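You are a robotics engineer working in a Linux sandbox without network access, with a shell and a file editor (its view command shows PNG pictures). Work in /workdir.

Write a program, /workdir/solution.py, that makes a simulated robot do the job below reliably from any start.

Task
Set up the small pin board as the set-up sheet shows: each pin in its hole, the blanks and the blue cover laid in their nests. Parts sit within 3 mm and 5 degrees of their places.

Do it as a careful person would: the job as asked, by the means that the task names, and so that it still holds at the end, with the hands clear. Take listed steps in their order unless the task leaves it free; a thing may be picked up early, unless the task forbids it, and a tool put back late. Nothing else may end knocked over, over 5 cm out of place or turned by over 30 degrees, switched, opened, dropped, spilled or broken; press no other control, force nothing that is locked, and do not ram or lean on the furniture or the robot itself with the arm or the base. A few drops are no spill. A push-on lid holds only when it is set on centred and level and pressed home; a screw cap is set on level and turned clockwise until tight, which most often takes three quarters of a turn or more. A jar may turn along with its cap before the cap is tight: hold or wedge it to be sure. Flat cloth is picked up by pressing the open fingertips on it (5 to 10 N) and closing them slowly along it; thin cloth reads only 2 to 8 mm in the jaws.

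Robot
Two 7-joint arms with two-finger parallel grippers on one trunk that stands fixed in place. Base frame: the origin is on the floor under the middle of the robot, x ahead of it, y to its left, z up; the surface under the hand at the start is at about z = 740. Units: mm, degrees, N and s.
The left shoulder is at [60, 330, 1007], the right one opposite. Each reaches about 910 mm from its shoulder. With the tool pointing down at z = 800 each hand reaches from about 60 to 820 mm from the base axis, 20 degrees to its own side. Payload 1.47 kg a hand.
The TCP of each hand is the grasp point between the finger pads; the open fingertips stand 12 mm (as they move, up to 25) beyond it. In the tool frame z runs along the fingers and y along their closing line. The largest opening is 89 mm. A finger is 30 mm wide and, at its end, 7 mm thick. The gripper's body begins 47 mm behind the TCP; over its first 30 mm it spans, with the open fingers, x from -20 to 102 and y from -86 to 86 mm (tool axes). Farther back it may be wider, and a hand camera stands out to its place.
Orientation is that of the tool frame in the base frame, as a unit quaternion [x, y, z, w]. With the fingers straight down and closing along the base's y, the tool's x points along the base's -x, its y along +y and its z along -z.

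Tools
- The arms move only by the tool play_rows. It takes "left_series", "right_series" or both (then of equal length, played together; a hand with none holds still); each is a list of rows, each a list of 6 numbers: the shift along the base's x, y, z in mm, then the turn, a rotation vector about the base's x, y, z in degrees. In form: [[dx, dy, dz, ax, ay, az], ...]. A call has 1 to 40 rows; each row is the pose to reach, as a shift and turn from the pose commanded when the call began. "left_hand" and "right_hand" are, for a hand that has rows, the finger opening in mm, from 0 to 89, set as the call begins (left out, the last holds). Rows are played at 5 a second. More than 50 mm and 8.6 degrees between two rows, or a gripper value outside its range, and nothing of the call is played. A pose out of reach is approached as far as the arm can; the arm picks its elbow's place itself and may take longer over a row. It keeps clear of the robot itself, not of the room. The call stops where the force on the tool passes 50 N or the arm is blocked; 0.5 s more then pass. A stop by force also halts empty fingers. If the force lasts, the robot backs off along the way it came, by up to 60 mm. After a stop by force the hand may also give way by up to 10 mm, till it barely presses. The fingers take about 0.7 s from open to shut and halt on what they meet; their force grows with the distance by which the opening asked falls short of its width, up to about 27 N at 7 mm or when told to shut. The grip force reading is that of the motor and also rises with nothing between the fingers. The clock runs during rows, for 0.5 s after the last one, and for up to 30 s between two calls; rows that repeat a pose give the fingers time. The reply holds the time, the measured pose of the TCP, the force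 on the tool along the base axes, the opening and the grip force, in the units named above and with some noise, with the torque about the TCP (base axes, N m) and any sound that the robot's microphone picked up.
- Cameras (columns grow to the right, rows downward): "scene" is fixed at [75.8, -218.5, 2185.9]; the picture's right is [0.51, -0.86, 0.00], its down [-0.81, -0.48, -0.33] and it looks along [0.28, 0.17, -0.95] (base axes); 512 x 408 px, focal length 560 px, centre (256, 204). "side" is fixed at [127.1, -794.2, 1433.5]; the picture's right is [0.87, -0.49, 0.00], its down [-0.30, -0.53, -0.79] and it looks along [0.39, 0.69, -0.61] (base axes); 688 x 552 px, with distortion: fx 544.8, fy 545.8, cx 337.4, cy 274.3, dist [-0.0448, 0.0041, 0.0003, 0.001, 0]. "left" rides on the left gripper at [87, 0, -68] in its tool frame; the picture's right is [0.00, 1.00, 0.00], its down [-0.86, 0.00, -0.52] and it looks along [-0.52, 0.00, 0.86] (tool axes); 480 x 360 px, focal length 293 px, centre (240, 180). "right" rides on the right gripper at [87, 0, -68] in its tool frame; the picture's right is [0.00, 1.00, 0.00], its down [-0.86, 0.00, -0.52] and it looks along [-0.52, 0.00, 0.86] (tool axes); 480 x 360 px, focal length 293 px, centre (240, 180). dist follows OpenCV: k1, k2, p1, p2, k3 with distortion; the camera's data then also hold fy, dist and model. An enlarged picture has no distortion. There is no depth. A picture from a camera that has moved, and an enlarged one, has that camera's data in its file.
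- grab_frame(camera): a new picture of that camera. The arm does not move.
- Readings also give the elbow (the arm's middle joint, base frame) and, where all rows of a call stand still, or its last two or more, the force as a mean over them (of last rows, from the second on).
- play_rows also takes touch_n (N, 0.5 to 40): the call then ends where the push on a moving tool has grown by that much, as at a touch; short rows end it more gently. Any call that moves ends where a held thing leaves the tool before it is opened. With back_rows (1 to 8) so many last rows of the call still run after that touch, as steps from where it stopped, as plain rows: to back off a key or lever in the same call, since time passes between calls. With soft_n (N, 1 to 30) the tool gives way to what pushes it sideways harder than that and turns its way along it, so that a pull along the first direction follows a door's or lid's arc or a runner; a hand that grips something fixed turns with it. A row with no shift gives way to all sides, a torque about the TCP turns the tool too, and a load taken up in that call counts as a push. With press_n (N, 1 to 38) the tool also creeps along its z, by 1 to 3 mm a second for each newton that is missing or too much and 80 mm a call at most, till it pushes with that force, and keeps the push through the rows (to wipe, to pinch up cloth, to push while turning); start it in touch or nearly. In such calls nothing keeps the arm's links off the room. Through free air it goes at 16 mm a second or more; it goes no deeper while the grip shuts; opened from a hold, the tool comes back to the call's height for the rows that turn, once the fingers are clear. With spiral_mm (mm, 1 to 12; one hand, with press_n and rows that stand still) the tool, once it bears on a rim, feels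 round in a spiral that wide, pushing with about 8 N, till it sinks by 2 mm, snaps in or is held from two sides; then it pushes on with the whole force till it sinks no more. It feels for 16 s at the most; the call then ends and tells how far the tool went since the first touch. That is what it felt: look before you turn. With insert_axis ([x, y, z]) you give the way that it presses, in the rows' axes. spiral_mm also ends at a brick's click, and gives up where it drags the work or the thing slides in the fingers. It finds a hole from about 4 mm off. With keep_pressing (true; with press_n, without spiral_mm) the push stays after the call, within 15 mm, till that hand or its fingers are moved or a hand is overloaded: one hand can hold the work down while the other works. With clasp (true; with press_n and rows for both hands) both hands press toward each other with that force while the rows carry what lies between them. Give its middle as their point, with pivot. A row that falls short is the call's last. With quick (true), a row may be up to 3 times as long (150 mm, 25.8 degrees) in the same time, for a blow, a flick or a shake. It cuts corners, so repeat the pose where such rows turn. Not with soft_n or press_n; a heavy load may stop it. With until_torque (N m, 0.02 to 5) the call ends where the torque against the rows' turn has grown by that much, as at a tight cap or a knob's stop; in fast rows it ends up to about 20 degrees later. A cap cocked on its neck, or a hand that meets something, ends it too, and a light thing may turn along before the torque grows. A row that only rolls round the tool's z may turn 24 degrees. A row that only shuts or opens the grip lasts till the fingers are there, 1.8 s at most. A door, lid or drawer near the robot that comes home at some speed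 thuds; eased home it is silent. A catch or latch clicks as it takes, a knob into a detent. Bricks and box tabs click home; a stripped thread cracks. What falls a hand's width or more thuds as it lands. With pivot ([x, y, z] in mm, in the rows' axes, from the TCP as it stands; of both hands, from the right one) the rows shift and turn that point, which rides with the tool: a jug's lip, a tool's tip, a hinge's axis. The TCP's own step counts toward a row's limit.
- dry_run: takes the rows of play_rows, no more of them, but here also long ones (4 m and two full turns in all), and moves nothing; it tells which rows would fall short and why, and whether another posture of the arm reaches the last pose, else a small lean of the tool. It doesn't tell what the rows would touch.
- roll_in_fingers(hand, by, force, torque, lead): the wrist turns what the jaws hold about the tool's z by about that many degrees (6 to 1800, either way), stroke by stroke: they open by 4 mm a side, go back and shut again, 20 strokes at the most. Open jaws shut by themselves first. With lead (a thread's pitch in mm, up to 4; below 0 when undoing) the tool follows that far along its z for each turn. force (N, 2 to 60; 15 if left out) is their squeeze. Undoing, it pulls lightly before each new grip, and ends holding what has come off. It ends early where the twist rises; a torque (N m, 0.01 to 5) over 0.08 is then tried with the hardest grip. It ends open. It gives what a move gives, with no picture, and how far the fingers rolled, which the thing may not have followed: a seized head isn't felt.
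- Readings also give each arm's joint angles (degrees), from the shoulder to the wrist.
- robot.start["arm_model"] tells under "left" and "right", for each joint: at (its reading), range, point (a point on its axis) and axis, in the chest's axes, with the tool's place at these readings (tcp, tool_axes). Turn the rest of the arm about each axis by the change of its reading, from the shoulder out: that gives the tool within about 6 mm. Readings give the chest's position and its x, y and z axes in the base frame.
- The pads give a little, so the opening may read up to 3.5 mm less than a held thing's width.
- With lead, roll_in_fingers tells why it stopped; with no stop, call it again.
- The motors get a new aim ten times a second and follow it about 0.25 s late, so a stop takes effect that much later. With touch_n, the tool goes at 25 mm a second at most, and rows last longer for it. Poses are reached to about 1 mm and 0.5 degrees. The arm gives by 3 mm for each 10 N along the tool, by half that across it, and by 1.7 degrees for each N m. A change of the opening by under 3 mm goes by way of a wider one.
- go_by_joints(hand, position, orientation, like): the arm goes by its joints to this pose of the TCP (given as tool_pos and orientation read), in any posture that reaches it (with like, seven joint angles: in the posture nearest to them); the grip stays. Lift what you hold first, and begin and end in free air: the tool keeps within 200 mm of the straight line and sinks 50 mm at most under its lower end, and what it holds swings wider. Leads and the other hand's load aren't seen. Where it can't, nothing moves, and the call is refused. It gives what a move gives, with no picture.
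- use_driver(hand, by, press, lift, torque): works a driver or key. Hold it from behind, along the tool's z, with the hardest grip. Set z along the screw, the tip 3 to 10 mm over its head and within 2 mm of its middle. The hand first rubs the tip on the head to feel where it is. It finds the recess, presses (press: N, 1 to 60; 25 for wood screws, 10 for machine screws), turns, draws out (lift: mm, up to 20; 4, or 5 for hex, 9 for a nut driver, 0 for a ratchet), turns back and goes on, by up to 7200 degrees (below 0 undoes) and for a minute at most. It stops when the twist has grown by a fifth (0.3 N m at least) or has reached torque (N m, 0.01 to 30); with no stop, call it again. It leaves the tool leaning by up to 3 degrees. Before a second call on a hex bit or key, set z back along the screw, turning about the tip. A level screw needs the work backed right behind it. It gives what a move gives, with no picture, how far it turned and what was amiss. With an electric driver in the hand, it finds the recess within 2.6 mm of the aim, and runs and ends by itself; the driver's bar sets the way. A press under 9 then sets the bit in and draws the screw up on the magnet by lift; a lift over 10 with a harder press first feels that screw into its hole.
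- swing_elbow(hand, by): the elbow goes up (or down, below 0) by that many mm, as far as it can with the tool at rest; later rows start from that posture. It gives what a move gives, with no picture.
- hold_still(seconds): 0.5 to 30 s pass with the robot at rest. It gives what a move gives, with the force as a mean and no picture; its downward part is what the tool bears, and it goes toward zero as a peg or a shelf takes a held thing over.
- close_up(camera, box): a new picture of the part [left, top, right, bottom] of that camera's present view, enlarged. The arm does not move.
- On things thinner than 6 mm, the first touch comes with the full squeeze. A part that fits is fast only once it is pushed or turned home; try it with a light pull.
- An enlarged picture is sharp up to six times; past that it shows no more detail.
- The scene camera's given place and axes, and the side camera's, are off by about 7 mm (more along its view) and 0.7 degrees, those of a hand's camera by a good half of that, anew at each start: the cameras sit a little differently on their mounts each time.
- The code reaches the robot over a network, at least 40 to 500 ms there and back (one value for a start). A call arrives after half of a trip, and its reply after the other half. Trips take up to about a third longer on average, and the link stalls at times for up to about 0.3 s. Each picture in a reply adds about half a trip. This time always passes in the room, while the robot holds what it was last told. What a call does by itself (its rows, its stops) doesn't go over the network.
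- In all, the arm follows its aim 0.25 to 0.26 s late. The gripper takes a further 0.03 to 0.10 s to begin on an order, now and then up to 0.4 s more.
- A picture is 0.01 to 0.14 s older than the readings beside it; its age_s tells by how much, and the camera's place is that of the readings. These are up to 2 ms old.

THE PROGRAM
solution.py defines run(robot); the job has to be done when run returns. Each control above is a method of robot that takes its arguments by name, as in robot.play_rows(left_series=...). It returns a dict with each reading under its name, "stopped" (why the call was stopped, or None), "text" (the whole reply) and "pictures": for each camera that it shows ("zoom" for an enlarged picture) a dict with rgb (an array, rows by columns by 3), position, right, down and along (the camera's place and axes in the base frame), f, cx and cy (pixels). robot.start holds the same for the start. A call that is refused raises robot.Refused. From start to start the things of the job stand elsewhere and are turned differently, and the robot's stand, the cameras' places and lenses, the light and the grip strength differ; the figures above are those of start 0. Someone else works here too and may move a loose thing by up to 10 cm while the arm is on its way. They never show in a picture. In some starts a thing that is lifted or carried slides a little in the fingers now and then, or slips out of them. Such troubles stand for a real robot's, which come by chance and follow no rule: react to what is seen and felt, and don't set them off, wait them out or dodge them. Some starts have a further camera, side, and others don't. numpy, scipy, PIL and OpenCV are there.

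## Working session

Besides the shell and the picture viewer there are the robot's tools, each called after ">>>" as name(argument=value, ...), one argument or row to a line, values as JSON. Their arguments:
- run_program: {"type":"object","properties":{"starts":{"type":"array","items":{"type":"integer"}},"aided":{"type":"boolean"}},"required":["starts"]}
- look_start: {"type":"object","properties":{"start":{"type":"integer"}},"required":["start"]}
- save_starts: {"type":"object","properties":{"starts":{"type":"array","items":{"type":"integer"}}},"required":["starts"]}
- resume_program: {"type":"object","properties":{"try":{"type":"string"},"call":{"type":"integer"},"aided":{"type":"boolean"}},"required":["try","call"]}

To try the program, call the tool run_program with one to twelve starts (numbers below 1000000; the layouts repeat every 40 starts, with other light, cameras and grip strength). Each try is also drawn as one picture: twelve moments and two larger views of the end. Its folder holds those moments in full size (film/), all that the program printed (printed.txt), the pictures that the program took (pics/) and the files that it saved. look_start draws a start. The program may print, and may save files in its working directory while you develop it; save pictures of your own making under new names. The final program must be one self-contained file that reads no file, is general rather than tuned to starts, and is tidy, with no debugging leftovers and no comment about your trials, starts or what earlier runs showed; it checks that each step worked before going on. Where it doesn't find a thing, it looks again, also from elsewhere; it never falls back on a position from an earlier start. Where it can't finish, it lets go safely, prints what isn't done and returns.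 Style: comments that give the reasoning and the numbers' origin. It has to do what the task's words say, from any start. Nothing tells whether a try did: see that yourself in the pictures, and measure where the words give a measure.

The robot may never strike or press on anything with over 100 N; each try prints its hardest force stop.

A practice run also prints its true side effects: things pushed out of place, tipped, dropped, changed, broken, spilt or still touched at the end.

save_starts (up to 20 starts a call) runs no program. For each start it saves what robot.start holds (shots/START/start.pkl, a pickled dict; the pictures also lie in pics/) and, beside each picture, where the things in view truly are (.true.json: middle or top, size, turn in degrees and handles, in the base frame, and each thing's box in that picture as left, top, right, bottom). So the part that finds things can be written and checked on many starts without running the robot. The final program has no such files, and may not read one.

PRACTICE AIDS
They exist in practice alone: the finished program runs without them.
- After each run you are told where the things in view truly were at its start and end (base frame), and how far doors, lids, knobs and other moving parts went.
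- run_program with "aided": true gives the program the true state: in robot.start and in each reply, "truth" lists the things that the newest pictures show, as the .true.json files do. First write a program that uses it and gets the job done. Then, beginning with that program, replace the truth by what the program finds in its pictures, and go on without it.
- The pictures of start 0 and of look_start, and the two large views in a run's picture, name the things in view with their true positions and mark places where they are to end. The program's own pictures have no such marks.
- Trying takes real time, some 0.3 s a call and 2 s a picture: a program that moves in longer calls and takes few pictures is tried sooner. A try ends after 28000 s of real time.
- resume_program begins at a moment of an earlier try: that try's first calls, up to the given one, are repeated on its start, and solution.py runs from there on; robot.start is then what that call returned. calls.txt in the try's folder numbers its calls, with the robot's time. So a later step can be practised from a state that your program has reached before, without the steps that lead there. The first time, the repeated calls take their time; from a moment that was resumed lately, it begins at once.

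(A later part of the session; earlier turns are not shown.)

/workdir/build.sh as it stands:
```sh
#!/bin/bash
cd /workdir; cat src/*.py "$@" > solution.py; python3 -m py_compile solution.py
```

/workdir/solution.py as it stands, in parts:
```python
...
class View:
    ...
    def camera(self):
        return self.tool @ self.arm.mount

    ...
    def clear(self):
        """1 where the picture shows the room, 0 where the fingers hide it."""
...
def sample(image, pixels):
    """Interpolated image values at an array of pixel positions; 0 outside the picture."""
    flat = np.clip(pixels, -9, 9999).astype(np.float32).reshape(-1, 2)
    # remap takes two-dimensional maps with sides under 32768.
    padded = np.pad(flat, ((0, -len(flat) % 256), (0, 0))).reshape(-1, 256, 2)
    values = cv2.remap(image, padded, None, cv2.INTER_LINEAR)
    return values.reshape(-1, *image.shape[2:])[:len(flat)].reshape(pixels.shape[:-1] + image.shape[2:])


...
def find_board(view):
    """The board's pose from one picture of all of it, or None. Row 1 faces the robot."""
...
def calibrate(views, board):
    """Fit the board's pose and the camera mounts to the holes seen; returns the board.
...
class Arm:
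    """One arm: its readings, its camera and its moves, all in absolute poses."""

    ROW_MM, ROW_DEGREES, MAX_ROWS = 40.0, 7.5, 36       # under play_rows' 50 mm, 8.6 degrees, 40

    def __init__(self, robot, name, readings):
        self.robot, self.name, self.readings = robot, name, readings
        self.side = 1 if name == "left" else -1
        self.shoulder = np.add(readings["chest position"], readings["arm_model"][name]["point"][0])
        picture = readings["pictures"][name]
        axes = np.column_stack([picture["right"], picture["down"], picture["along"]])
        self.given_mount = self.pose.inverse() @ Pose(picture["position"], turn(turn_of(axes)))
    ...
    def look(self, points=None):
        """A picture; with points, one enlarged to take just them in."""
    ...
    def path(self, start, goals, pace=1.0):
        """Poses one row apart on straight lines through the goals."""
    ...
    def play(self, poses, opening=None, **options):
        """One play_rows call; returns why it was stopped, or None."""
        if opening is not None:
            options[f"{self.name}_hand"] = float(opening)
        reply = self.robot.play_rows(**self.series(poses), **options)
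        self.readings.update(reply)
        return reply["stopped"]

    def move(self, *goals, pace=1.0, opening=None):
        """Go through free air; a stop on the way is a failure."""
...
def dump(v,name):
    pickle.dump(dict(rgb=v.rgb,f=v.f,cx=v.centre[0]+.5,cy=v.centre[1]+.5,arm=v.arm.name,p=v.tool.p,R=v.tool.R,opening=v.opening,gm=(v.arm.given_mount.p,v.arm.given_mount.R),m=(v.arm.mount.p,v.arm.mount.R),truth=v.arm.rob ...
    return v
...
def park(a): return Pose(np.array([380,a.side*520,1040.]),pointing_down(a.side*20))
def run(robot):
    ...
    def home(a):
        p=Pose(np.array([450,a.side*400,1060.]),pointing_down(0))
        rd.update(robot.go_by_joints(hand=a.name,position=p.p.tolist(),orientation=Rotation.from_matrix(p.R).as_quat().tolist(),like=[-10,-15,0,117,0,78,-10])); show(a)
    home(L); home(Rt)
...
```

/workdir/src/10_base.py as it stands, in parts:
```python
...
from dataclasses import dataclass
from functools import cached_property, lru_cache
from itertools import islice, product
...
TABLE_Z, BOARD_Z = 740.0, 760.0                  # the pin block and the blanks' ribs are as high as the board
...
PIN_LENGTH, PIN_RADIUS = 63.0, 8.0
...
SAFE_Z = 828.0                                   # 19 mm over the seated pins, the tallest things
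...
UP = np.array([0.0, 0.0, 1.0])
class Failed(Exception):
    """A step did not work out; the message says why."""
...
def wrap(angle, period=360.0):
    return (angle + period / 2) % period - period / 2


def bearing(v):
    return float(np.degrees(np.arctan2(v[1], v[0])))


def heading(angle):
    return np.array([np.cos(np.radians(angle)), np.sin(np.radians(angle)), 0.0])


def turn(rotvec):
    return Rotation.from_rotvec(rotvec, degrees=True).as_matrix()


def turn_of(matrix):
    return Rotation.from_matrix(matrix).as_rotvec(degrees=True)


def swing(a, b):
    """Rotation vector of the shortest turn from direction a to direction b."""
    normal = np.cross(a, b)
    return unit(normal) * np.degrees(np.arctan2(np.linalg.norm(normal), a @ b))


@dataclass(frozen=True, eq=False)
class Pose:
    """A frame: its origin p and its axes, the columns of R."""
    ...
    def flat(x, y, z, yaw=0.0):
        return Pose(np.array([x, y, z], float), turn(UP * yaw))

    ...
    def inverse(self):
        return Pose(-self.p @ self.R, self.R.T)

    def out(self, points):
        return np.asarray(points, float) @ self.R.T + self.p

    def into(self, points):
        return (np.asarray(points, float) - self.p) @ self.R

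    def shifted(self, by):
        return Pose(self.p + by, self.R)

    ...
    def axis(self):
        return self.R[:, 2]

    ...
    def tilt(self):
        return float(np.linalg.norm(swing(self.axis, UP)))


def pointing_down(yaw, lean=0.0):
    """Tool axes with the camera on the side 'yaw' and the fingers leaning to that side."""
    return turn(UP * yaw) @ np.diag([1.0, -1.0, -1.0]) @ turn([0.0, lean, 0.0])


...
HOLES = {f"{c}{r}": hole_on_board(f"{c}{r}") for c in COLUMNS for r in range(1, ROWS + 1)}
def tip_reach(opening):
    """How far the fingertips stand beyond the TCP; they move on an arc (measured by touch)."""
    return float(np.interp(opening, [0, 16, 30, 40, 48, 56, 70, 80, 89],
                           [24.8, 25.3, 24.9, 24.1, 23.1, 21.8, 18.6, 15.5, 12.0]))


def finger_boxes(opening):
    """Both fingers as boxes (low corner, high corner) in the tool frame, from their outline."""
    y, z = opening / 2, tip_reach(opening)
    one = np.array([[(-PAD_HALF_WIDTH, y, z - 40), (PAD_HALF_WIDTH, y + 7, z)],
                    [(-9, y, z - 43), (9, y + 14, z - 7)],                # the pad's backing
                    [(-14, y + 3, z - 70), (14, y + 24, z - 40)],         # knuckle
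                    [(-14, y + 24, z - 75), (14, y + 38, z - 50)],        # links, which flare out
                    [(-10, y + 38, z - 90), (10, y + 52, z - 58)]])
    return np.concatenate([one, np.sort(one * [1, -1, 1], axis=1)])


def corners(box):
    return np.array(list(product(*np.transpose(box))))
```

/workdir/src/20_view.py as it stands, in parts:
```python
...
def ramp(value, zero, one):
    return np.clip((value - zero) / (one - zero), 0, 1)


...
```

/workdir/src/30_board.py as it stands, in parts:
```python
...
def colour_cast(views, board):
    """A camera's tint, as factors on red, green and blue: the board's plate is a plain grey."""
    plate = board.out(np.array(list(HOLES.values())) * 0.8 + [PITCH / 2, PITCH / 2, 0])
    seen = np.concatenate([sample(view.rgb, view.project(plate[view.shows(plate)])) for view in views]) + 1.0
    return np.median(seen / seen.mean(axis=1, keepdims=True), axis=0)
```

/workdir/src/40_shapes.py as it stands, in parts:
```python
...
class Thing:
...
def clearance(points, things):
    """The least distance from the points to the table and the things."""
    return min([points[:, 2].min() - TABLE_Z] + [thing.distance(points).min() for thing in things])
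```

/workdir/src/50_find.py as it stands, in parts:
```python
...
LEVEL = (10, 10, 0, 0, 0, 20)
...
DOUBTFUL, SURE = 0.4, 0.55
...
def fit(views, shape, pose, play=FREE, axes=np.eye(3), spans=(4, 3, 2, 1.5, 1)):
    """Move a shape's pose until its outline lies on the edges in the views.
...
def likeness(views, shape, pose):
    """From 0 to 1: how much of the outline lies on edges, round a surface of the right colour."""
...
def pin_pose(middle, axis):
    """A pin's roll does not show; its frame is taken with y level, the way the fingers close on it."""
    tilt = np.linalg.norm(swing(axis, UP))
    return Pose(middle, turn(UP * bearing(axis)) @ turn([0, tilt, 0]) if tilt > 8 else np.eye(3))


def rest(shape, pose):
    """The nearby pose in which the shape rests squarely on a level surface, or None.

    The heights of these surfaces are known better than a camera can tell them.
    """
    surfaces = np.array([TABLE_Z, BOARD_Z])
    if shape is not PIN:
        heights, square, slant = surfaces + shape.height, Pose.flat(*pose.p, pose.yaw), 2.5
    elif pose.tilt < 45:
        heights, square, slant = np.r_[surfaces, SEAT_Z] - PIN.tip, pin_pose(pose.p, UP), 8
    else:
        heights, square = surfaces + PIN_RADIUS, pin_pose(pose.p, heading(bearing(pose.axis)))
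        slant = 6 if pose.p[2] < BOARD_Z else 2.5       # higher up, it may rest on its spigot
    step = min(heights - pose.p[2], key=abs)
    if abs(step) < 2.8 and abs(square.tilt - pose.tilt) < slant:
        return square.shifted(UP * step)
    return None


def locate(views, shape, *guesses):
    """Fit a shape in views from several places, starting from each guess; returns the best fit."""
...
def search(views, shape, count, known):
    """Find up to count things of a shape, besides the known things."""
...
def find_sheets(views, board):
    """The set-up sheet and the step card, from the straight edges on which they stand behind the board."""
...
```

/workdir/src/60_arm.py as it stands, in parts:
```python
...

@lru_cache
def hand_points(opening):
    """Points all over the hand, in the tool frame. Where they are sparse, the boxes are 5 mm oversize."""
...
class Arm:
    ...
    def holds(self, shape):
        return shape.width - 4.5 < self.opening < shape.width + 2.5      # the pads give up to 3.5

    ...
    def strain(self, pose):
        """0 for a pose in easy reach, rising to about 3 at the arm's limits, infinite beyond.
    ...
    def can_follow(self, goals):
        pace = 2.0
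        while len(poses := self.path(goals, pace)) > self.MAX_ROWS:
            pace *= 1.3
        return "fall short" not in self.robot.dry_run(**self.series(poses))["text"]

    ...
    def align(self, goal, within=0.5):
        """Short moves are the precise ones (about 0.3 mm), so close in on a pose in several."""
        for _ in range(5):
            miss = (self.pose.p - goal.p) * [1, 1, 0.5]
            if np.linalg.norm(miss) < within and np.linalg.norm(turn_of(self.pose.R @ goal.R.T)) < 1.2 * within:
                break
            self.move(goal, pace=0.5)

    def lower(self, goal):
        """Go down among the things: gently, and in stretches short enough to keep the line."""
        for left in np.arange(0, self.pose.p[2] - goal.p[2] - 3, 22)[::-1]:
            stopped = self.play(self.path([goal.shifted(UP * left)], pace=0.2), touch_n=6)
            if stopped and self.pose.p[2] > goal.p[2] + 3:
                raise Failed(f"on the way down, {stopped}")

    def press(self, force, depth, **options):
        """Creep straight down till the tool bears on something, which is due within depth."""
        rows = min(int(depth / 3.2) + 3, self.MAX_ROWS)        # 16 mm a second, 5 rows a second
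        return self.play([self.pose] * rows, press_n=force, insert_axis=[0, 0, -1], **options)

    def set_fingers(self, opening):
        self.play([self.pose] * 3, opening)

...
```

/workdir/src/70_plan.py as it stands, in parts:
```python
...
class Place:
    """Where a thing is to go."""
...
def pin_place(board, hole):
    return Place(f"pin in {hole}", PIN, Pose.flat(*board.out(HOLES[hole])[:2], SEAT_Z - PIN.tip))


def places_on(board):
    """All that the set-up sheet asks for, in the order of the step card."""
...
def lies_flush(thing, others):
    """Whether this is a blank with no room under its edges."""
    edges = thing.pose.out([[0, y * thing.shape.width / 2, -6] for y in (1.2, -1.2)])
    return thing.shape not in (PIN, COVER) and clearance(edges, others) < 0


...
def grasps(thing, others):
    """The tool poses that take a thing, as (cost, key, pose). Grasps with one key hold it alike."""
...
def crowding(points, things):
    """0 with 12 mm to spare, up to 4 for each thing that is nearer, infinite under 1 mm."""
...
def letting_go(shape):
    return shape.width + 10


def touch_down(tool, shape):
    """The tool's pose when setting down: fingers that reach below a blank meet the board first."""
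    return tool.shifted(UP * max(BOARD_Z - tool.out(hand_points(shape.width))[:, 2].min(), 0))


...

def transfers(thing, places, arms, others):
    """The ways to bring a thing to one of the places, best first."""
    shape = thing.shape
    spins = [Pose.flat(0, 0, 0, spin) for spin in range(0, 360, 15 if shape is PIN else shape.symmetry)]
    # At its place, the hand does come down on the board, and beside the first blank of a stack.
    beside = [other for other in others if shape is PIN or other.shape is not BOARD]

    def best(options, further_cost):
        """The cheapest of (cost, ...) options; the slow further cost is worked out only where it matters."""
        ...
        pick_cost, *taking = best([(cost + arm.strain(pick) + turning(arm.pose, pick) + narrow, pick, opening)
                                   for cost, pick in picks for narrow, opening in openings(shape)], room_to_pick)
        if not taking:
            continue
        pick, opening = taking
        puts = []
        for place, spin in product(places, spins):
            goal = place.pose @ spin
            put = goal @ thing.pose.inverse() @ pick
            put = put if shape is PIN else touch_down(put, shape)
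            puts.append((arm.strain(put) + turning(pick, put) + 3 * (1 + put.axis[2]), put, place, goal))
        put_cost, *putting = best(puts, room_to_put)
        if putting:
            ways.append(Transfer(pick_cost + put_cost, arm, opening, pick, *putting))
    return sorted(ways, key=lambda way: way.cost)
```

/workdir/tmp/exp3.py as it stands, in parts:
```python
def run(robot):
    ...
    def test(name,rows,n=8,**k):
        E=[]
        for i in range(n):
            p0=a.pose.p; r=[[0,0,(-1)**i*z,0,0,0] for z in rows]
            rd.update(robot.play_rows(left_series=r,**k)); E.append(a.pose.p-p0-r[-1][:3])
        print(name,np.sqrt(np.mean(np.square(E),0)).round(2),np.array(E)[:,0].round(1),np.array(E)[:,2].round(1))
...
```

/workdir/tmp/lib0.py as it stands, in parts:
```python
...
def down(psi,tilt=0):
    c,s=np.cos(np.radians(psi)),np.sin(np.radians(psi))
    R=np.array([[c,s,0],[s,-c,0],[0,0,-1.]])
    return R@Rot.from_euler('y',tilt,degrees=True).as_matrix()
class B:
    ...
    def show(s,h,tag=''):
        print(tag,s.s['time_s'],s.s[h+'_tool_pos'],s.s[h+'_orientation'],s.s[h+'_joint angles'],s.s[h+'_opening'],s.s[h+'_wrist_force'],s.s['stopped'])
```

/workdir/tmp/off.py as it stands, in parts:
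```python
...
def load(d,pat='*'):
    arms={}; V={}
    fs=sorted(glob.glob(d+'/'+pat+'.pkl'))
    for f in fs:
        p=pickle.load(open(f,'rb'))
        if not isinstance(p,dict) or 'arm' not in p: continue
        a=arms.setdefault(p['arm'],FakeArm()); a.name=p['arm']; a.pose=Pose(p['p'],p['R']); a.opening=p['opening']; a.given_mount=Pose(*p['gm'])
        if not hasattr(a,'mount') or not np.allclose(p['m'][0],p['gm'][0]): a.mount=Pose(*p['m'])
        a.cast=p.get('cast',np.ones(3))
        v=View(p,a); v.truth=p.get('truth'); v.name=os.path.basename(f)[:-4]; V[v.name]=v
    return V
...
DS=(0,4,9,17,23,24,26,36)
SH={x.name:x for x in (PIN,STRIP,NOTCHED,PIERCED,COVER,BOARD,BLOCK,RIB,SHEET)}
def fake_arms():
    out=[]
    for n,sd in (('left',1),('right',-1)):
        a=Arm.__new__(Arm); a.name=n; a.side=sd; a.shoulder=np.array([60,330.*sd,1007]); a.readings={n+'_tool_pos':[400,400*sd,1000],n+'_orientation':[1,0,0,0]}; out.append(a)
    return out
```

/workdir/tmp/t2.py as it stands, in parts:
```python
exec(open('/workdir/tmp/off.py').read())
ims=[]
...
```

```bash
cd /workdir && python3 - <<'E'
s=open('/workdir/src/10_base.py').read()
s=s.replace("return float(np.linalg.norm(swing(self.axis, UP)))","return float(np.degrees(np.arccos(np.clip(self.axis[2], -1, 1))))")
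open('/workdir/src/10_base.py','w').write(s)
s=open('/workdir/src/50_find.py').read()
s=s.replace("Pose.flat(*pose.p, pose.yaw), 2.5","Pose.flat(*pose.p, pose.yaw), 6")
s=s.replace("tilt = np.linalg.norm(swing(axis, UP))","tilt = np.degrees(np.arccos(np.clip(axis[2], -1, 1)))")
open('/workdir/src/50_find.py','w').write(s)
E
cat >> src/70_plan.py <<'E'
def roomy_holes(board, arms, others):
    """The board's holes, those first that both arms reach and that have room round them."""
    loose = [other for other in others if other.shape not in (BOARD, BLOCK)]

    def awkwardness(hole):
        spot = board.out(HOLES[hole] + UP * 5)
        strains = [arm.strain(Pose(spot + UP * 45, pointing_down(bearing(spot - arm.shoulder)))) for arm in arms]
        return np.minimum(strains, 6).sum() + 20 * ramp(min(other.distance(spot) for other in loose), 80, 0) ** 2

    return sorted(HOLES, key=awkwardness)


def detours(pin, board, arms, others):
    """Groups of places from which a pin can go on to its hole, if one grasp cannot get it there.

    A spare hole passes it to the other arm. A lying pin that the hand cannot take at a slant,
    as it must to stand it up, is first laid on the open board.
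    """
    holes = roomy_holes(board, arms, others)
    spares = [pin_place(board, hole) for hole in holes[:6:2]]
    yield spares
    if pin.pose.tilt > 8:
        for hole, yaw in product(holes[:6:2], (90, 270, 180, 0)):
            laid = Thing(PIN, pin_pose(board.out(HOLES[hole] * 0.84 + UP * PIN_RADIUS), heading(yaw)))
            if any(way.cost < 8 for way in transfers(laid, spares[:1], arms, others)):
                yield [Place("pin laid on the board", PIN, laid.pose)]


def shoves(thing, arms, others):
    """Strokes of the shut fingers on top of a thing that lies too near another to be gripped.

    Each is (arm, tool pose at the first touch, stroke, how far the thing should go), best first.
    """
    shape, pose = thing.shape, thing.pose
    along = bearing(pose.R @ shape.long_axis)
    top = np.r_[pose.p[:2], thing.hull[:, 2].max()]
    _, _, grasp = min(grasps(thing, others), key=lambda grasp: grasp[0] + 100 * grasp[2].axis[2])
    hand, hull = grasp.out(hand_points(shape.width + 7)), thing.hull
    ways = []
    for angle, distance in product((90, 270, 0, 180), (6, 10, 15, 22, 32, 45, 65, 90)):
        way = heading(along + angle)
        if any(clearance(hull + way * part, others) < -2 for part in np.linspace(4, distance, 6)):
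            continue
        room = crowding(hand + way * distance, others) + distance / 8
        # A pin rolls half as far as the fingers go, and only as long as it stays under their tips.
        rolls = shape is PIN and angle % 180
        for arm, spin, lead in product(arms, (0, 180), (12, 6, 0, -3, -6, -9) if rolls else (0,)):
            touch = Pose(top - way * lead + UP * tip_reach(0), pointing_down(along + angle + spin))
            shift = way * (min(distance, lead + 13) if rolls else distance)
            cost = room + arm.strain(touch) - lead / 3
            if cost < np.inf and crowding(touch.out(hand_points(0)), others) < np.inf:
                ways.append((cost, arm, touch, shift * (2 if rolls else 1), shift))
    return [way[1:] for way in sorted(ways, key=lambda way: way[0])]


E
cat > src/80_job.py <<'E'
# ---------------------------------------------------------------------------
# Doing the job
# ---------------------------------------------------------------------------

class Job:
    # Where each hand looks from, on its own side: x, y and the lean that points its camera down.
    STATIONS = [(400, 450, 12), (550, 470, 36), (580, 280, 36), (580, 90, 36), (400, 70, 10), (400, 250, 10)]
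    # Strips come before notched blanks, whose outline they nearly contain.
    STOCK = {PIERCED: 1, STRIP: 2, NOTCHED: 2, COVER: 1, PIN: 11}
    # The task allows 3 mm and 5 degrees; the rest is left for the error of measuring.
    OFF_MM, OFF_DEGREES = 2.2, 3.0
    MOST_STEPS, MOST_SETBACKS = 70, 16      # the job takes 17 steps and a few detours

    def __init__(self, robot):
        self.robot, readings = robot, dict(robot.start)
        self.arms = [Arm(robot, name, readings) for name in ("right", "left")]
        self.at_work = list(self.arms)      # the arms that are not parked
        self.board, self.places = None, []
        self.fixtures, self.things = [], []

    def besides(self, thing):
        return self.fixtures + [other for other in self.things if other is not thing]

    # Getting about ---------------------------------------------------------

    def work_with(self, arm):
        """One arm works at a time, while the other is parked."""
        for other in self.at_work[::-1]:
            if other is not arm:
                other.move(self.aloft(other.pose), pace=0.5)
                other.park()
        self.at_work = [arm] if arm else []

    def aloft(self, pose, load=None):
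        """The pose, raised till the hand and its load pass over everything."""
        points = hand_points(60)[::4]
        points = pose.out(np.r_[points, load.hull] if load else points)
        sheets = [fixture for fixture in self.fixtures if fixture.shape is SHEET]
        rise = max(SAFE_Z - points[:, 2].min(), 0)
        while clearance(points + UP * rise, sheets) < 15:
            rise += 10
        return pose.shifted(UP * rise)

    def travel(self, arm, goal, load=None, opening=None):
        """Go straight up, then over to above goal. Loads go slowly, so that one that slips does not go far."""
        start = self.aloft(arm.pose, load)
        if start.p[2] > arm.pose.p[2] + 5:
            arm.move(start, pace=0.4)
        waypoints = [self.aloft(pose, load) for pose in arm.path([self.aloft(goal, load)], pace=1.7)]
        arm.move(*waypoints, pace=0.6 if load else 1.0, opening=opening)

    def reaches(self, arm, *stops):
        """Ask the robot whether the arm can go down to each (pose, load) in turn."""
        self.work_with(arm)
        goals = [self.aloft(arm.pose)]
        for pose, load in stops:
            goals += [self.aloft(pose, load), pose, self.aloft(pose, stops[-1][1])]
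        return arm.can_follow(goals)

    # Looking ---------------------------------------------------------------

    def tour(self, arm, variant):
        """Pictures of an arm's half of the table; each variant looks from other places."""
        self.work_with(arm)
        dx, dy, z, yaw = [(0, 0, 1020, 0), (-40, 70, 990, 35), (20, -70, 1050, -25)][variant % 3]
        views = []
        for x, y, lean in self.STATIONS:
            station = Pose(np.array([x + dx, (y + dy) * arm.side, z]), pointing_down(yaw * arm.side, lean))
            self.travel(arm, station, opening=89)
            views.append(arm.look())
        return views

    def get_to_know_the_bench(self, variant):
        """Find the board, calibrate both cameras on it, and find everything else."""
        self.work_with(None)
        views, board = [], None
        for arm in self.arms:
            views += self.tour(arm, variant)
            for x, y in ((480, -80), (420, -170), (540, 0)):
                if not board:
                    self.travel(arm, Pose(np.array([x, y, 1070.0]), pointing_down(0, 24)))
                    views.append(arm.look())
                    board = find_board(views[-1])
            if not board:
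                raise Failed("the board is not to be seen")
            for yaw in np.array([45, -45, -135]) * arm.side:
                self.travel(arm, Pose(board.p + [-20, 70 * arm.side, 140], pointing_down(yaw, 5)))
                views.append(arm.look())
        board = calibrate(views, board)
        for arm in self.arms:
            arm.cast = colour_cast([view for view in views if view.arm is arm], board)
        self.board, self.places = board, places_on(board)
        self.fixtures = [Thing(BOARD, board), *find_sheets(views, board)]
        self.fixtures += search(views, BLOCK, 1, self.fixtures)
        self.take_stock(views)
        self.fixtures += [Thing(RIB, thing.pose.shifted(-UP * thing.shape.height)) for thing in self.things
                          if thing.shape in (STRIP, NOTCHED, PIERCED) and clearance(thing.hull, self.fixtures[:1]) > 1]

    def survey(self, variant):
        arms = sorted(self.arms, key=lambda arm: arm not in self.at_work)
        self.take_stock([view for arm in arms for view in self.tour(arm, variant)])

    def take_stock(self, views):
        """Keep the things that are still where they were, and search for the others."""
        def still_there(thing):
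            seen = locate(views, thing.shape, thing.pose)
            if seen.merit < (DOUBTFUL if thing.shape is PIN else SURE):
                return None
            return thing if np.linalg.norm((seen.pose.p - thing.pose.p) * [1, 1, 0.5]) < 2.5 else seen

        self.things = list(filter(None, map(still_there, self.things)))
        for shape, count in self.STOCK.items():
            missing = count - sum(thing.shape is shape for thing in self.things)
            self.things += search(views, shape, missing, self.besides(None))

    def inspect(self, arm, thing):
        """Look at a thing from above it and bring its pose up to date."""
        shape, pose = thing.shape, thing.pose
        views = [arm.look(thing.hull)]
        if rest(shape, pose):
            # At a known height, one picture tells where it is.
            poses = [fit(views, shape, pose.shifted(shift), LEVEL)
                     for shift in [0, *(5 * heading(arm.pose.yaw + angle) for angle in range(0, 360, 90))]]
            seen = max((Thing(shape, each, likeness(views, shape, each)) for each in poses),
                       key=lambda each: each.merit)
        else:
            sideways = arm.pose.R[:, 1] * np.sign(arm.pose.R[:, 1] @ (self.board.p - arm.pose.p))
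            self.travel(arm, arm.pose.shifted(70 * sideways))
            seen = locate(views + [arm.look(thing.hull)], shape, pose)
        if seen.merit < (DOUBTFUL if shape is PIN else SURE):
            self.things.remove(thing)
            raise Failed(f"the {shape.name} is not where it was")
        thing.pose, thing.merit = seen.pose, seen.merit

    @staticmethod
    def measure_load(arm, load):
        """See how the load sits: it may have slid or turned between the pads, but not across them."""
        view = arm.look(arm.pose.out(load.hull))
        poses = [fit([view], load.shape, (view.tool @ load.pose).shifted(view.camera.R[:, 1] * slide),
                     (3, 0.6, 3, 0.6, 3, 0.6), view.tool.R) for slide in (0, 3.5, -3.5, 7, -7)]
        merit, pose = max(((likeness([view], load.shape, pose), pose) for pose in poses), key=lambda each: each[0])
        if merit < DOUBTFUL or not arm.holds(load.shape):
            raise Failed(f"the {load.shape.name} does not sit right in the fingers")
        load.pose, load.merit = view.tool.inverse() @ pose, merit

    # Handling --------------------------------------------------------------

    def pick_up(self, thing, way):
        """Look, grip and check the grip; returns the load, a thing in the tool's frame."""
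        arm, load = way.arm, Thing(thing.shape, way.pick.inverse() @ thing.pose)
        self.travel(arm, way.pick.shifted(UP * 60), opening=80)
        self.inspect(arm, thing)
        pick = thing.pose @ load.pose.inverse()
        if clearance(pick.out(hand_points(way.opening)), self.besides(thing)) < 0:
            return None
        self.travel(arm, pick, opening=way.opening)
        arm.align(self.aloft(pick), within=1.5)
        arm.lower(pick)
        arm.align(pick, within=0.9)
        if lies_flush(thing, self.besides(thing)):
            arm.press(2, 4)
        arm.set_fingers(0)
        if not arm.holds(thing.shape):
            raise Failed(f"the fingers missed the {thing.shape.name}")
        return load

    def set_down(self, load, way):
        """Carry the load over its place, measure it, and let it down till it is borne."""
        arm, place, shape = way.arm, way.place, load.shape
        depth = place.entry - way.goal.out(shape.hull)[:, 2].min()

        def home():
            return touch_down(way.goal @ load.pose.inverse(), shape)

        def above_entry(gap):
            return (way.goal @ load.pose.inverse()).shifted(UP * (depth + gap) + place.leeway)

        def is_home():
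            # A pin on a hole's rim is 14 mm too high, a part on the pins more.
            return arm.pose.p[2] < home().p[2] + 5

        self.travel(arm, above_entry(22), load)
        arm.lower(above_entry(22))
        self.measure_load(arm, load)
        if clearance(home().out(hand_points(shape.width)), self.besides(None)) < -0.5:
            raise Failed(f"the {shape.name} has slid too far to be set down")
        arm.align(above_entry(5))
        arm.press(8 if shape is PIN and depth > 5 else 4, depth + 5)
        if not is_home() and shape in (PIN, PIERCED) and arm.holds(shape):
            arm.press(10, 6, spiral_mm=4)
        if not is_home() or not arm.holds(shape):
            raise Failed(f"the {place.name} did not go home")
        if np.any(place.leeway):
            # It came down clear of the pins; bring it up to them, short of a hair.
            arm.move(arm.pose.shifted(UP * 3))
            self.measure_load(arm, load)
            arm.align(home().shifted(UP * 2.5 + 0.15 * place.leeway), within=0.45)
            arm.press(3, 3)

    def transfer(self, thing, way):
        arm, load = way.arm, self.pick_up(thing, way)
        if not load:
            return      # seen from close by, the thing needs another grasp
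        taken_at = arm.pose
        self.things.remove(thing)
        try:
            self.set_down(load, way)
        except Failed:
            if arm.holds(thing.shape):      # put it back rather than drop it
                self.travel(arm, taken_at, load)
                arm.lower(taken_at.shifted(UP * 12))
                arm.align(taken_at.shifted(UP * 12), within=0.9)
                arm.press(2, 12)
            raise
        arm.set_fingers(letting_go(thing.shape))
        thing.pose = way.place.pose
        self.things.append(thing)
        self.travel(arm, arm.pose.shifted(UP * 60))
        arm.set_fingers(80)
        self.inspect(arm, thing)

    def shove(self, thing, arm, touch, stroke, shift):
        self.travel(arm, touch.shifted(UP * 60), opening=80)
        before = thing.pose
        self.inspect(arm, thing)
        touch = thing.pose @ before.inverse() @ touch
        self.travel(arm, touch, opening=0)
        arm.lower(touch.shifted(UP * 8))
        arm.align(touch.shifted(UP * 8))
        arm.press(5, 8)
        arm.play(arm.path([arm.pose.shifted(stroke)], pace=0.08), press_n=5)
        thing.pose = thing.pose.shifted(shift)
        self.travel(arm, arm.pose.shifted(UP * 60))
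        arm.set_fingers(80)
        self.inspect(arm, thing)

    def let_go(self):
        """Open the fingers where they are, and lift them clear."""
        for arm in self.at_work:
            arm.set_fingers(min(arm.opening + 10, 89))
            arm.move(self.aloft(arm.pose), pace=0.3)

    # The course of the job -------------------------------------------------

    def sort_out(self):
        """The places that are still empty, and the things that are not in a place."""
        def sits_in(thing, place):
            off = place.pose.inverse() @ thing.pose
            turned = 0 if thing.shape is PIN else abs(wrap(off.yaw, thing.shape.symmetry))
            return (thing.shape is place.shape and np.linalg.norm(off.p[:2]) < self.OFF_MM
                    and abs(off.p[2]) < 2.5 and max(turned, off.tilt) < self.OFF_DEGREES)

        empty, loose = [], list(self.things)
        for place in self.places:
            thing = next((thing for thing in loose if sits_in(thing, place)), None)
            if thing:
                loose.remove(thing)
            else:
                empty.append(place)
        return empty, loose

    def options(self, place, loose):
        """What can be done toward filling a place, best first, as (arm, stops on its way, action)."""
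        def priority(thing):
            distance = np.linalg.norm(thing.pose.p - place.pose.p)
            if thing.shape is not PIN or distance < 45:
                return distance - 10000
            # Most pins lie on the left, so those that the right arm reaches are kept for the right
            # half of the board. Fallen pins need the most room and go last.
            right_half = np.sign(self.board.into(place.pose.p)[0])
            return right_half * np.linalg.norm(thing.pose.p - self.arms[0].shoulder) + 1000 * (thing.pose.tilt > 8)

        def moving(thing, places):
            others = self.besides(thing)
            loose_others = [other for other in loose if other is not thing]
            places = [each for each in places if clearance(each.pose.out(each.shape.hull), loose_others) > 1]
            for way in transfers(thing, places, self.arms, others)[:4]:
                load = Thing(thing.shape, way.pick.inverse() @ thing.pose)
                yield way.arm, [(way.pick, None), (way.put, load)], partial(self.transfer, thing, way)

        candidates = sorted((thing for thing in loose if thing.shape is place.shape), key=priority)
        for thing in candidates:
            yield from moving(thing, [place])
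        for thing in candidates:
            if thing.shape is PIN:
                for places in detours(thing, self.board, self.arms, self.besides(thing)):
                    yield from moving(thing, places)
        for thing in candidates:
            if thing.shape is not PIN or thing.pose.tilt > 70:
                for arm, touch, *stroke in shoves(thing, self.arms, self.besides(thing))[:4]:
                    yield arm, [(touch, None)], partial(self.shove, thing, arm, touch, *stroke)

    def advance(self, place, loose):
        for arm, stops, action in self.options(place, loose):
            if self.reaches(arm, *stops):
                return action()
        raise Failed(f"no way found to place the {place.name}")

    def check_the_board(self):
        """Look the whole board over, as later steps may have disturbed earlier ones."""
        arm, views = self.at_work[0], []
        for y in (70, -70):
            self.travel(arm, Pose(self.board.p + [-60, y + 50 * arm.side, 190], pointing_down(0, 24)), opening=89)
            views.append(arm.look())
        self.take_stock(views)

    def run(self):
        setbacks, unsure = 0, True
        for _ in range(self.MOST_STEPS):
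            try:
                if unsure:
                    self.let_go()
                    (self.survey if self.board else self.get_to_know_the_bench)(setbacks)
                    unsure = False
                empty, loose = self.sort_out()
                if empty:
                    self.advance(empty[0], loose)
                    continue
                self.check_the_board()
                if not self.sort_out()[0]:
                    break
            except (Failed, self.robot.Refused) as setback:
                print(f"Looking again: {setback}")
                setbacks, unsure = setbacks + 1, True
                if setbacks > self.MOST_SETBACKS:
                    break
        try:
            self.let_go()
            self.work_with(None)
        except (Failed, self.robot.Refused) as setback:
            print(f"Could not park the arms: {setback}")
        undone = [place.name for place in self.sort_out()[0]] if self.board else ["everything; no board found"]
        print("Not done: " + ", ".join(undone) if undone else "The board is set up.")


def run(robot):
    Job(robot).run()
E
sed -i 's/cached_property, lru_cache$/cached_property, lru_cache, partial/' src/10_base.py
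cat > tmp/dev.py <<'E'

# ---- development harness (never part of the final file)
import pickle, time, traceback
np.set_printoptions(suppress=True,precision=1,linewidth=250)
LOG=open('log.txt','w'); T0=time.time(); G={'t':0,'n':0,'truth':None}
def log(*a): print(f"{G['t']:.0f}",*a,file=LOG,flush=True)
class Spy:
    def __init__(s,r): s.r=r; s.start=r.start; s.Refused=r.Refused
    def __getattr__(s,n):
        def f(**k):
            try: r=getattr(s.r,n)(**k)
            except s.r.Refused as e: log('REFUSED',n,e); raise
            G['truth']=r.get('truth',G['truth']); G['t']=r.get('time_s',G['t'])
            if n=='dry_run':
                if 'fall short' in r['text']: log('DRY',r['text'][:300].replace('\n',' '))
                elif 'every row is in reach' not in r['text']: log('DRY?',r['text'][:300].replace('\n',' '))
            elif n in('play_rows','go_by_joints'):
                a=k.get('hand') or ('left' if 'left_series' in k else 'right')
                o={x:y for x,y in k.items() if not x.endswith('series') and x not in('position','orientation','like','insert_axis')}
                log('   .',a[0],len(k.get(a+'_series',[])),o,np.array(r[a+'_tool_pos']),'op',r[a+'_opening'],'F',np.array(r[a+'_wrist_force']),'J',np.array(r[a+'_joint angles']).round(),'el',round(r[a+'_elbow'][2]),(r['stopped'] or '')[:90])
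            return r
        return f
def _wrap(cls,name,post=None,pre=None):
    o=getattr(cls,name)
    def f(*a,**k):
        x=pre(*a,**k) if pre else None
        try: r=o(*a,**k)
        except Failed as e:
            log('FAIL in',name,e); raise
        if post: post(r,x,*a,**k)
        return r
    setattr(cls,name,staticmethod(f) if isinstance(cls.__dict__[name],staticmethod) else f)
def _dump(v,x,*a,**k):
    G['n']+=1
    pickle.dump(dict(png=cv2.imencode('.png',v.rgb)[1],f=v.f,cx=v.centre[0]+.5,cy=v.centre[1]+.5,arm=v.arm.name,p=v.tool.p,R=v.tool.R,opening=v.opening,cast=v.arm.cast,gm=(v.arm.given_mount.p,v.arm.given_mount.R),m=(v.arm.mount.p,v.arm.mount.R),truth=G['truth']),open(f"v{G['n']:03d}.pkl",'wb'))
def _true(shape,pose):
    T=[t for t in G['truth'] or [] if shape.name in t['name']]
    if not T: return ''
    t=min(T,key=lambda t:np.linalg.norm(pose.p-t['centre'])); return f"err {pose.p-t['centre']} tilt {pose.tilt:.0f}/{t['tilt']}"
def _t(t): return f"{t.shape.name} {t.pose.p} tilt {t.pose.tilt:.0f} yaw {t.pose.yaw:.0f} m {t.merit:.2f}"
def _rec(kind,*things):
    with open('fits.pk','ab') as f: pickle.dump((G['n'],kind,[(t.shape.name,t.pose.p,t.pose.R,t.merit) for t in things]),f)
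def _stock(r,x,s,views):
    log('STOCK v',G['n']-len(views)+1,G['n'],len(s.things),len(s.fixtures),f'real {time.time()-T0:.0f}'); _rec('scene',*s.besides(None))
    for t in s.things:
        if t not in x: log('  +',_t(t),_true(t.shape,t.pose))
    for t in x:
        if t not in s.things: log('  -',_t(t))
def _insp(r,x,s,arm,t):
    _rec('inspect',t); log(' inspect v',G['n'],_t(t),'moved',t.pose.p-x.p,_true(t.shape,t.pose))
def _meas(r,x,arm,l):
    _rec('held',Thing(l.shape,arm.pose@l.pose,l.merit)); log(' held v',G['n'],f'm {l.merit:.2f} slid',l.pose.p-x.p,turn_of(l.pose.R@x.R.T),_true(l.shape,arm.pose@l.pose))
_wrap(Arm,'look',_dump)
_wrap(Job,'take_stock',_stock,lambda s,v:list(s.things))
_wrap(Job,'inspect',_insp,lambda s,a,t:(_rec('expect',t),t.pose)[1])
_wrap(Job,'measure_load',_meas,lambda a,l:(_rec('expect',Thing(l.shape,a.pose@l.pose)),l.pose)[1])
_wrap(Job,'transfer',pre=lambda s,t,w:log('MOVE',_t(t),'->',w.place.name,w.arm.name,f'cost {w.cost:.1f} op {w.opening} tilts {180-w.pick.tilt:.0f} {180-w.put.tilt:.0f} camz {w.pick.R[2,0]:.1f}'))
_wrap(Job,'shove',pre=lambda s,t,a,touch,st,sh:log('SHOVE',_t(t),a.name,st,sh))
_wrap(Job,'advance',pre=lambda s,p,l:_rec('scene',*s.besides(None)))
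_wrap(Job,'survey'); _wrap(Job,'get_to_know_the_bench'); _wrap(Job,'check_the_board')
_print=print
def print(*a,**k):
    if 'file' in k: return _print(*a,**k)
    log('PRINT',*a); _print(str(a[0]).replace('Looking again: ','')[:70])
def run(robot):
    j=Job(Spy(robot))
    try: j.run()
    except Exception: log(traceback.format_exc()); raise
    if j.board: log('END',f'real {time.time()-T0:.0f} cpu {time.process_time():.0f} pics',G['n'],'board',*j.board.p.round(2),round(j.board.yaw,2))
E
python3 - <<'E'
s=open('/workdir/tmp/off.py').read()
s=s.replace("        a=arms.setdefault","        if 'png' in p: p['rgb']=cv2.imdecode(p['png'],1)\n        a=arms.setdefault")
open('/workdir/tmp/off.py','w').write(s)
E
./build.sh tmp/dev.py && wc -l solution.py && cat > tmp/t5.py <<'E'
exec(open('/workdir/tmp/off.py').read())
def tl(p): return round(180-p.tilt)
def fake_job(K):
    j=Job.__new__(Job); j.arms=fake_arms()[::-1]; j.board=K[0].pose; j.places=places_on(j.board)
    j.fixtures=[k for k in K if k.shape not in Job.STOCK]; j.things=[k for k in K if k.shape in Job.STOCK]; return j
def simulate(j):
    o=[]
    for n in range(40):
        e,l=j.sort_out()
        if not e: break
        x=next(j.options(e[0],l),None)
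        if not x: o.append('STUCK:'+e[0].name); j.places.remove(e[0]); continue
        a=x[2].args
        if len(a)==2: w=a[1]; o.append(f"{w.place.name[-2:] if 'in ' in w.place.name else w.place.name[:4]}{'' if w.place is e[0] else '*'}{w.arm.name[0]}{w.cost:.0f}"+(f'({tl(w.pick)},{tl(w.put)})' if tl(w.pick)+tl(w.put) else '')); a[0].pose=w.place.pose
        else: o.append(f'shove:{a[0].shape.name}{a[4][:2].round()}'); a[0].pose=a[0].pose.shifted(a[4])
    return ' '.join(o)
def one(s):
    K=[Thing(SH[n],Pose(p,R)) for n,p,R in pickle.load(open(f'/workdir/tmp/scene{s}.pkl','rb'))]
    for t in K: t.pose=rest(t.shape,t.pose) or pin_pose(t.pose.p,t.pose.axis) if t.shape in Job.STOCK else t.pose
    t0=time.time(); return f'{s} '+simulate(fake_job(K))+f' {time.time()-t0:.0f}s'
if __name__=='__main__':
    from multiprocessing import Pool
    for o in Pool(2).map(one,DS): print(o)
E
sed -i 's/^@dataclass$/@dataclass(eq=False)/' src/70_plan.py; export OMP_NUM_THREADS=1; python3 tmp/t5.py
```

```text
1537 solution.py
0 A6l0 B7l0 D7l0 G6r0 H7r0 J7r0 A2r3(54,30) B3l0 D3r0 G2r0 J2l2(30,60) strir3 secor4 notcr2 secor4 pierl1 bluel3 10s
4 A6l0 B7l0 D7l1(15,15) G6r0 H7r0 J7r0 A2l0 B3l0 D3l0 G2r1(15,15) STUCK:pin in J2 strir2 secor3 notcr2 secor3 pierl1 shove:blue cover[ 0. 10.] bluel2 30s
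9 A6l0 B7l0 D7l0 G6l0 H7l0 J7r0 A2l0 B3r1 D3r0 G2r1(60,30) J2l6(30,60) strir2 secol5 notcr2 secor4 pierl2 bluel5 10s
17 A6l0 B7l0 D7l0 G6r0 H7r0 J7l1(15,15) A2l0 B3l0 D3l0 G2l1(35,15) STUCK:pin in J2 strir2 secor4 notcr2 secor3 pierl2 bluel1 33s
23 A6l0 B7l0 D7l0 G6l0 H7r0 J7r0 A2l0 B3l0 D3l0 rd*l4(15,15) G2r8(30,60) shove:pin[-13.   2.] shove:pin[-22.   3.] rd*r6(10,0) J2r4(60,30) strir3 secor4 notcr3 secor4 pierl0 bluel1 90s
24 A6l0 B7l1(15,15) D7r1(15,15) G6r0 H7r0 J7r0 A2l0 B3l3(49,30) shove:pin[-0. -6.] D3l9(30,60) rd*l9 G2r8(30,60) STUCK:pin in J2 strir3 secor4 notcr2 secor3 pierl2(15,15) bluel1 134s
26 A6l0 B7l0 D7l0 G6r0 H7r0 J7r0 A2r0 B3r0 D3r0 G2r0 shove:pin[7. 0.] rd*r11 J2r5(60,30) strir3 secor4 notcr2 secor4 pierr0 bluer3 55s
36 A6l1(15,15) B7l1(15,15) D7r1(15,15) G6r0 H7r0 J7r0 A2l0 B3l0 D3r0 G2l2(30,60) rd*r9 J2r4(45,45) strir2 secor4 notcr2 secor3 pierl4(15,15) bluel2 18s
```

```bash
cd /workdir && python3 - <<'E'
s=open('/workdir/src/70_plan.py').read()
s=s.replace("""    return tool.shifted(UP * max(BOARD_Z - tool.out(hand_points(shape.width))[:, 2].min(), 0))""","""    pad = tool.out(corners(finger_boxes(shape.width)[0]))
    return tool.shifted(UP * max(BOARD_Z - pad[:, 2].min(), 0))""")
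s=s.replace("""            put = goal @ thing.pose.inverse() @ pick
            put = put if shape is PIN else touch_down(put, shape)
""","""            put = touch_down(goal @ thing.pose.inverse() @ pick, shape)
""")
s=s.replace("def touch_down(tool, shape):","def touch_down(tool, shape):")
open('/workdir/src/70_plan.py','w').write(s)
s=open('/workdir/src/10_base.py').read()
s=s.replace("def finger_boxes(","@lru_cache\ndef finger_boxes(")
open('/workdir/src/10_base.py','w').write(s)
E
wc -l src/*; ./build.sh tmp/dev.py
```

```text
  147 src/10_base.py
   88 src/20_view.py
   88 src/30_board.py
  143 src/40_shapes.py
  280 src/50_find.py
  173 src/60_arm.py
  213 src/70_plan.py
  337 src/80_job.py
 1469 total
```

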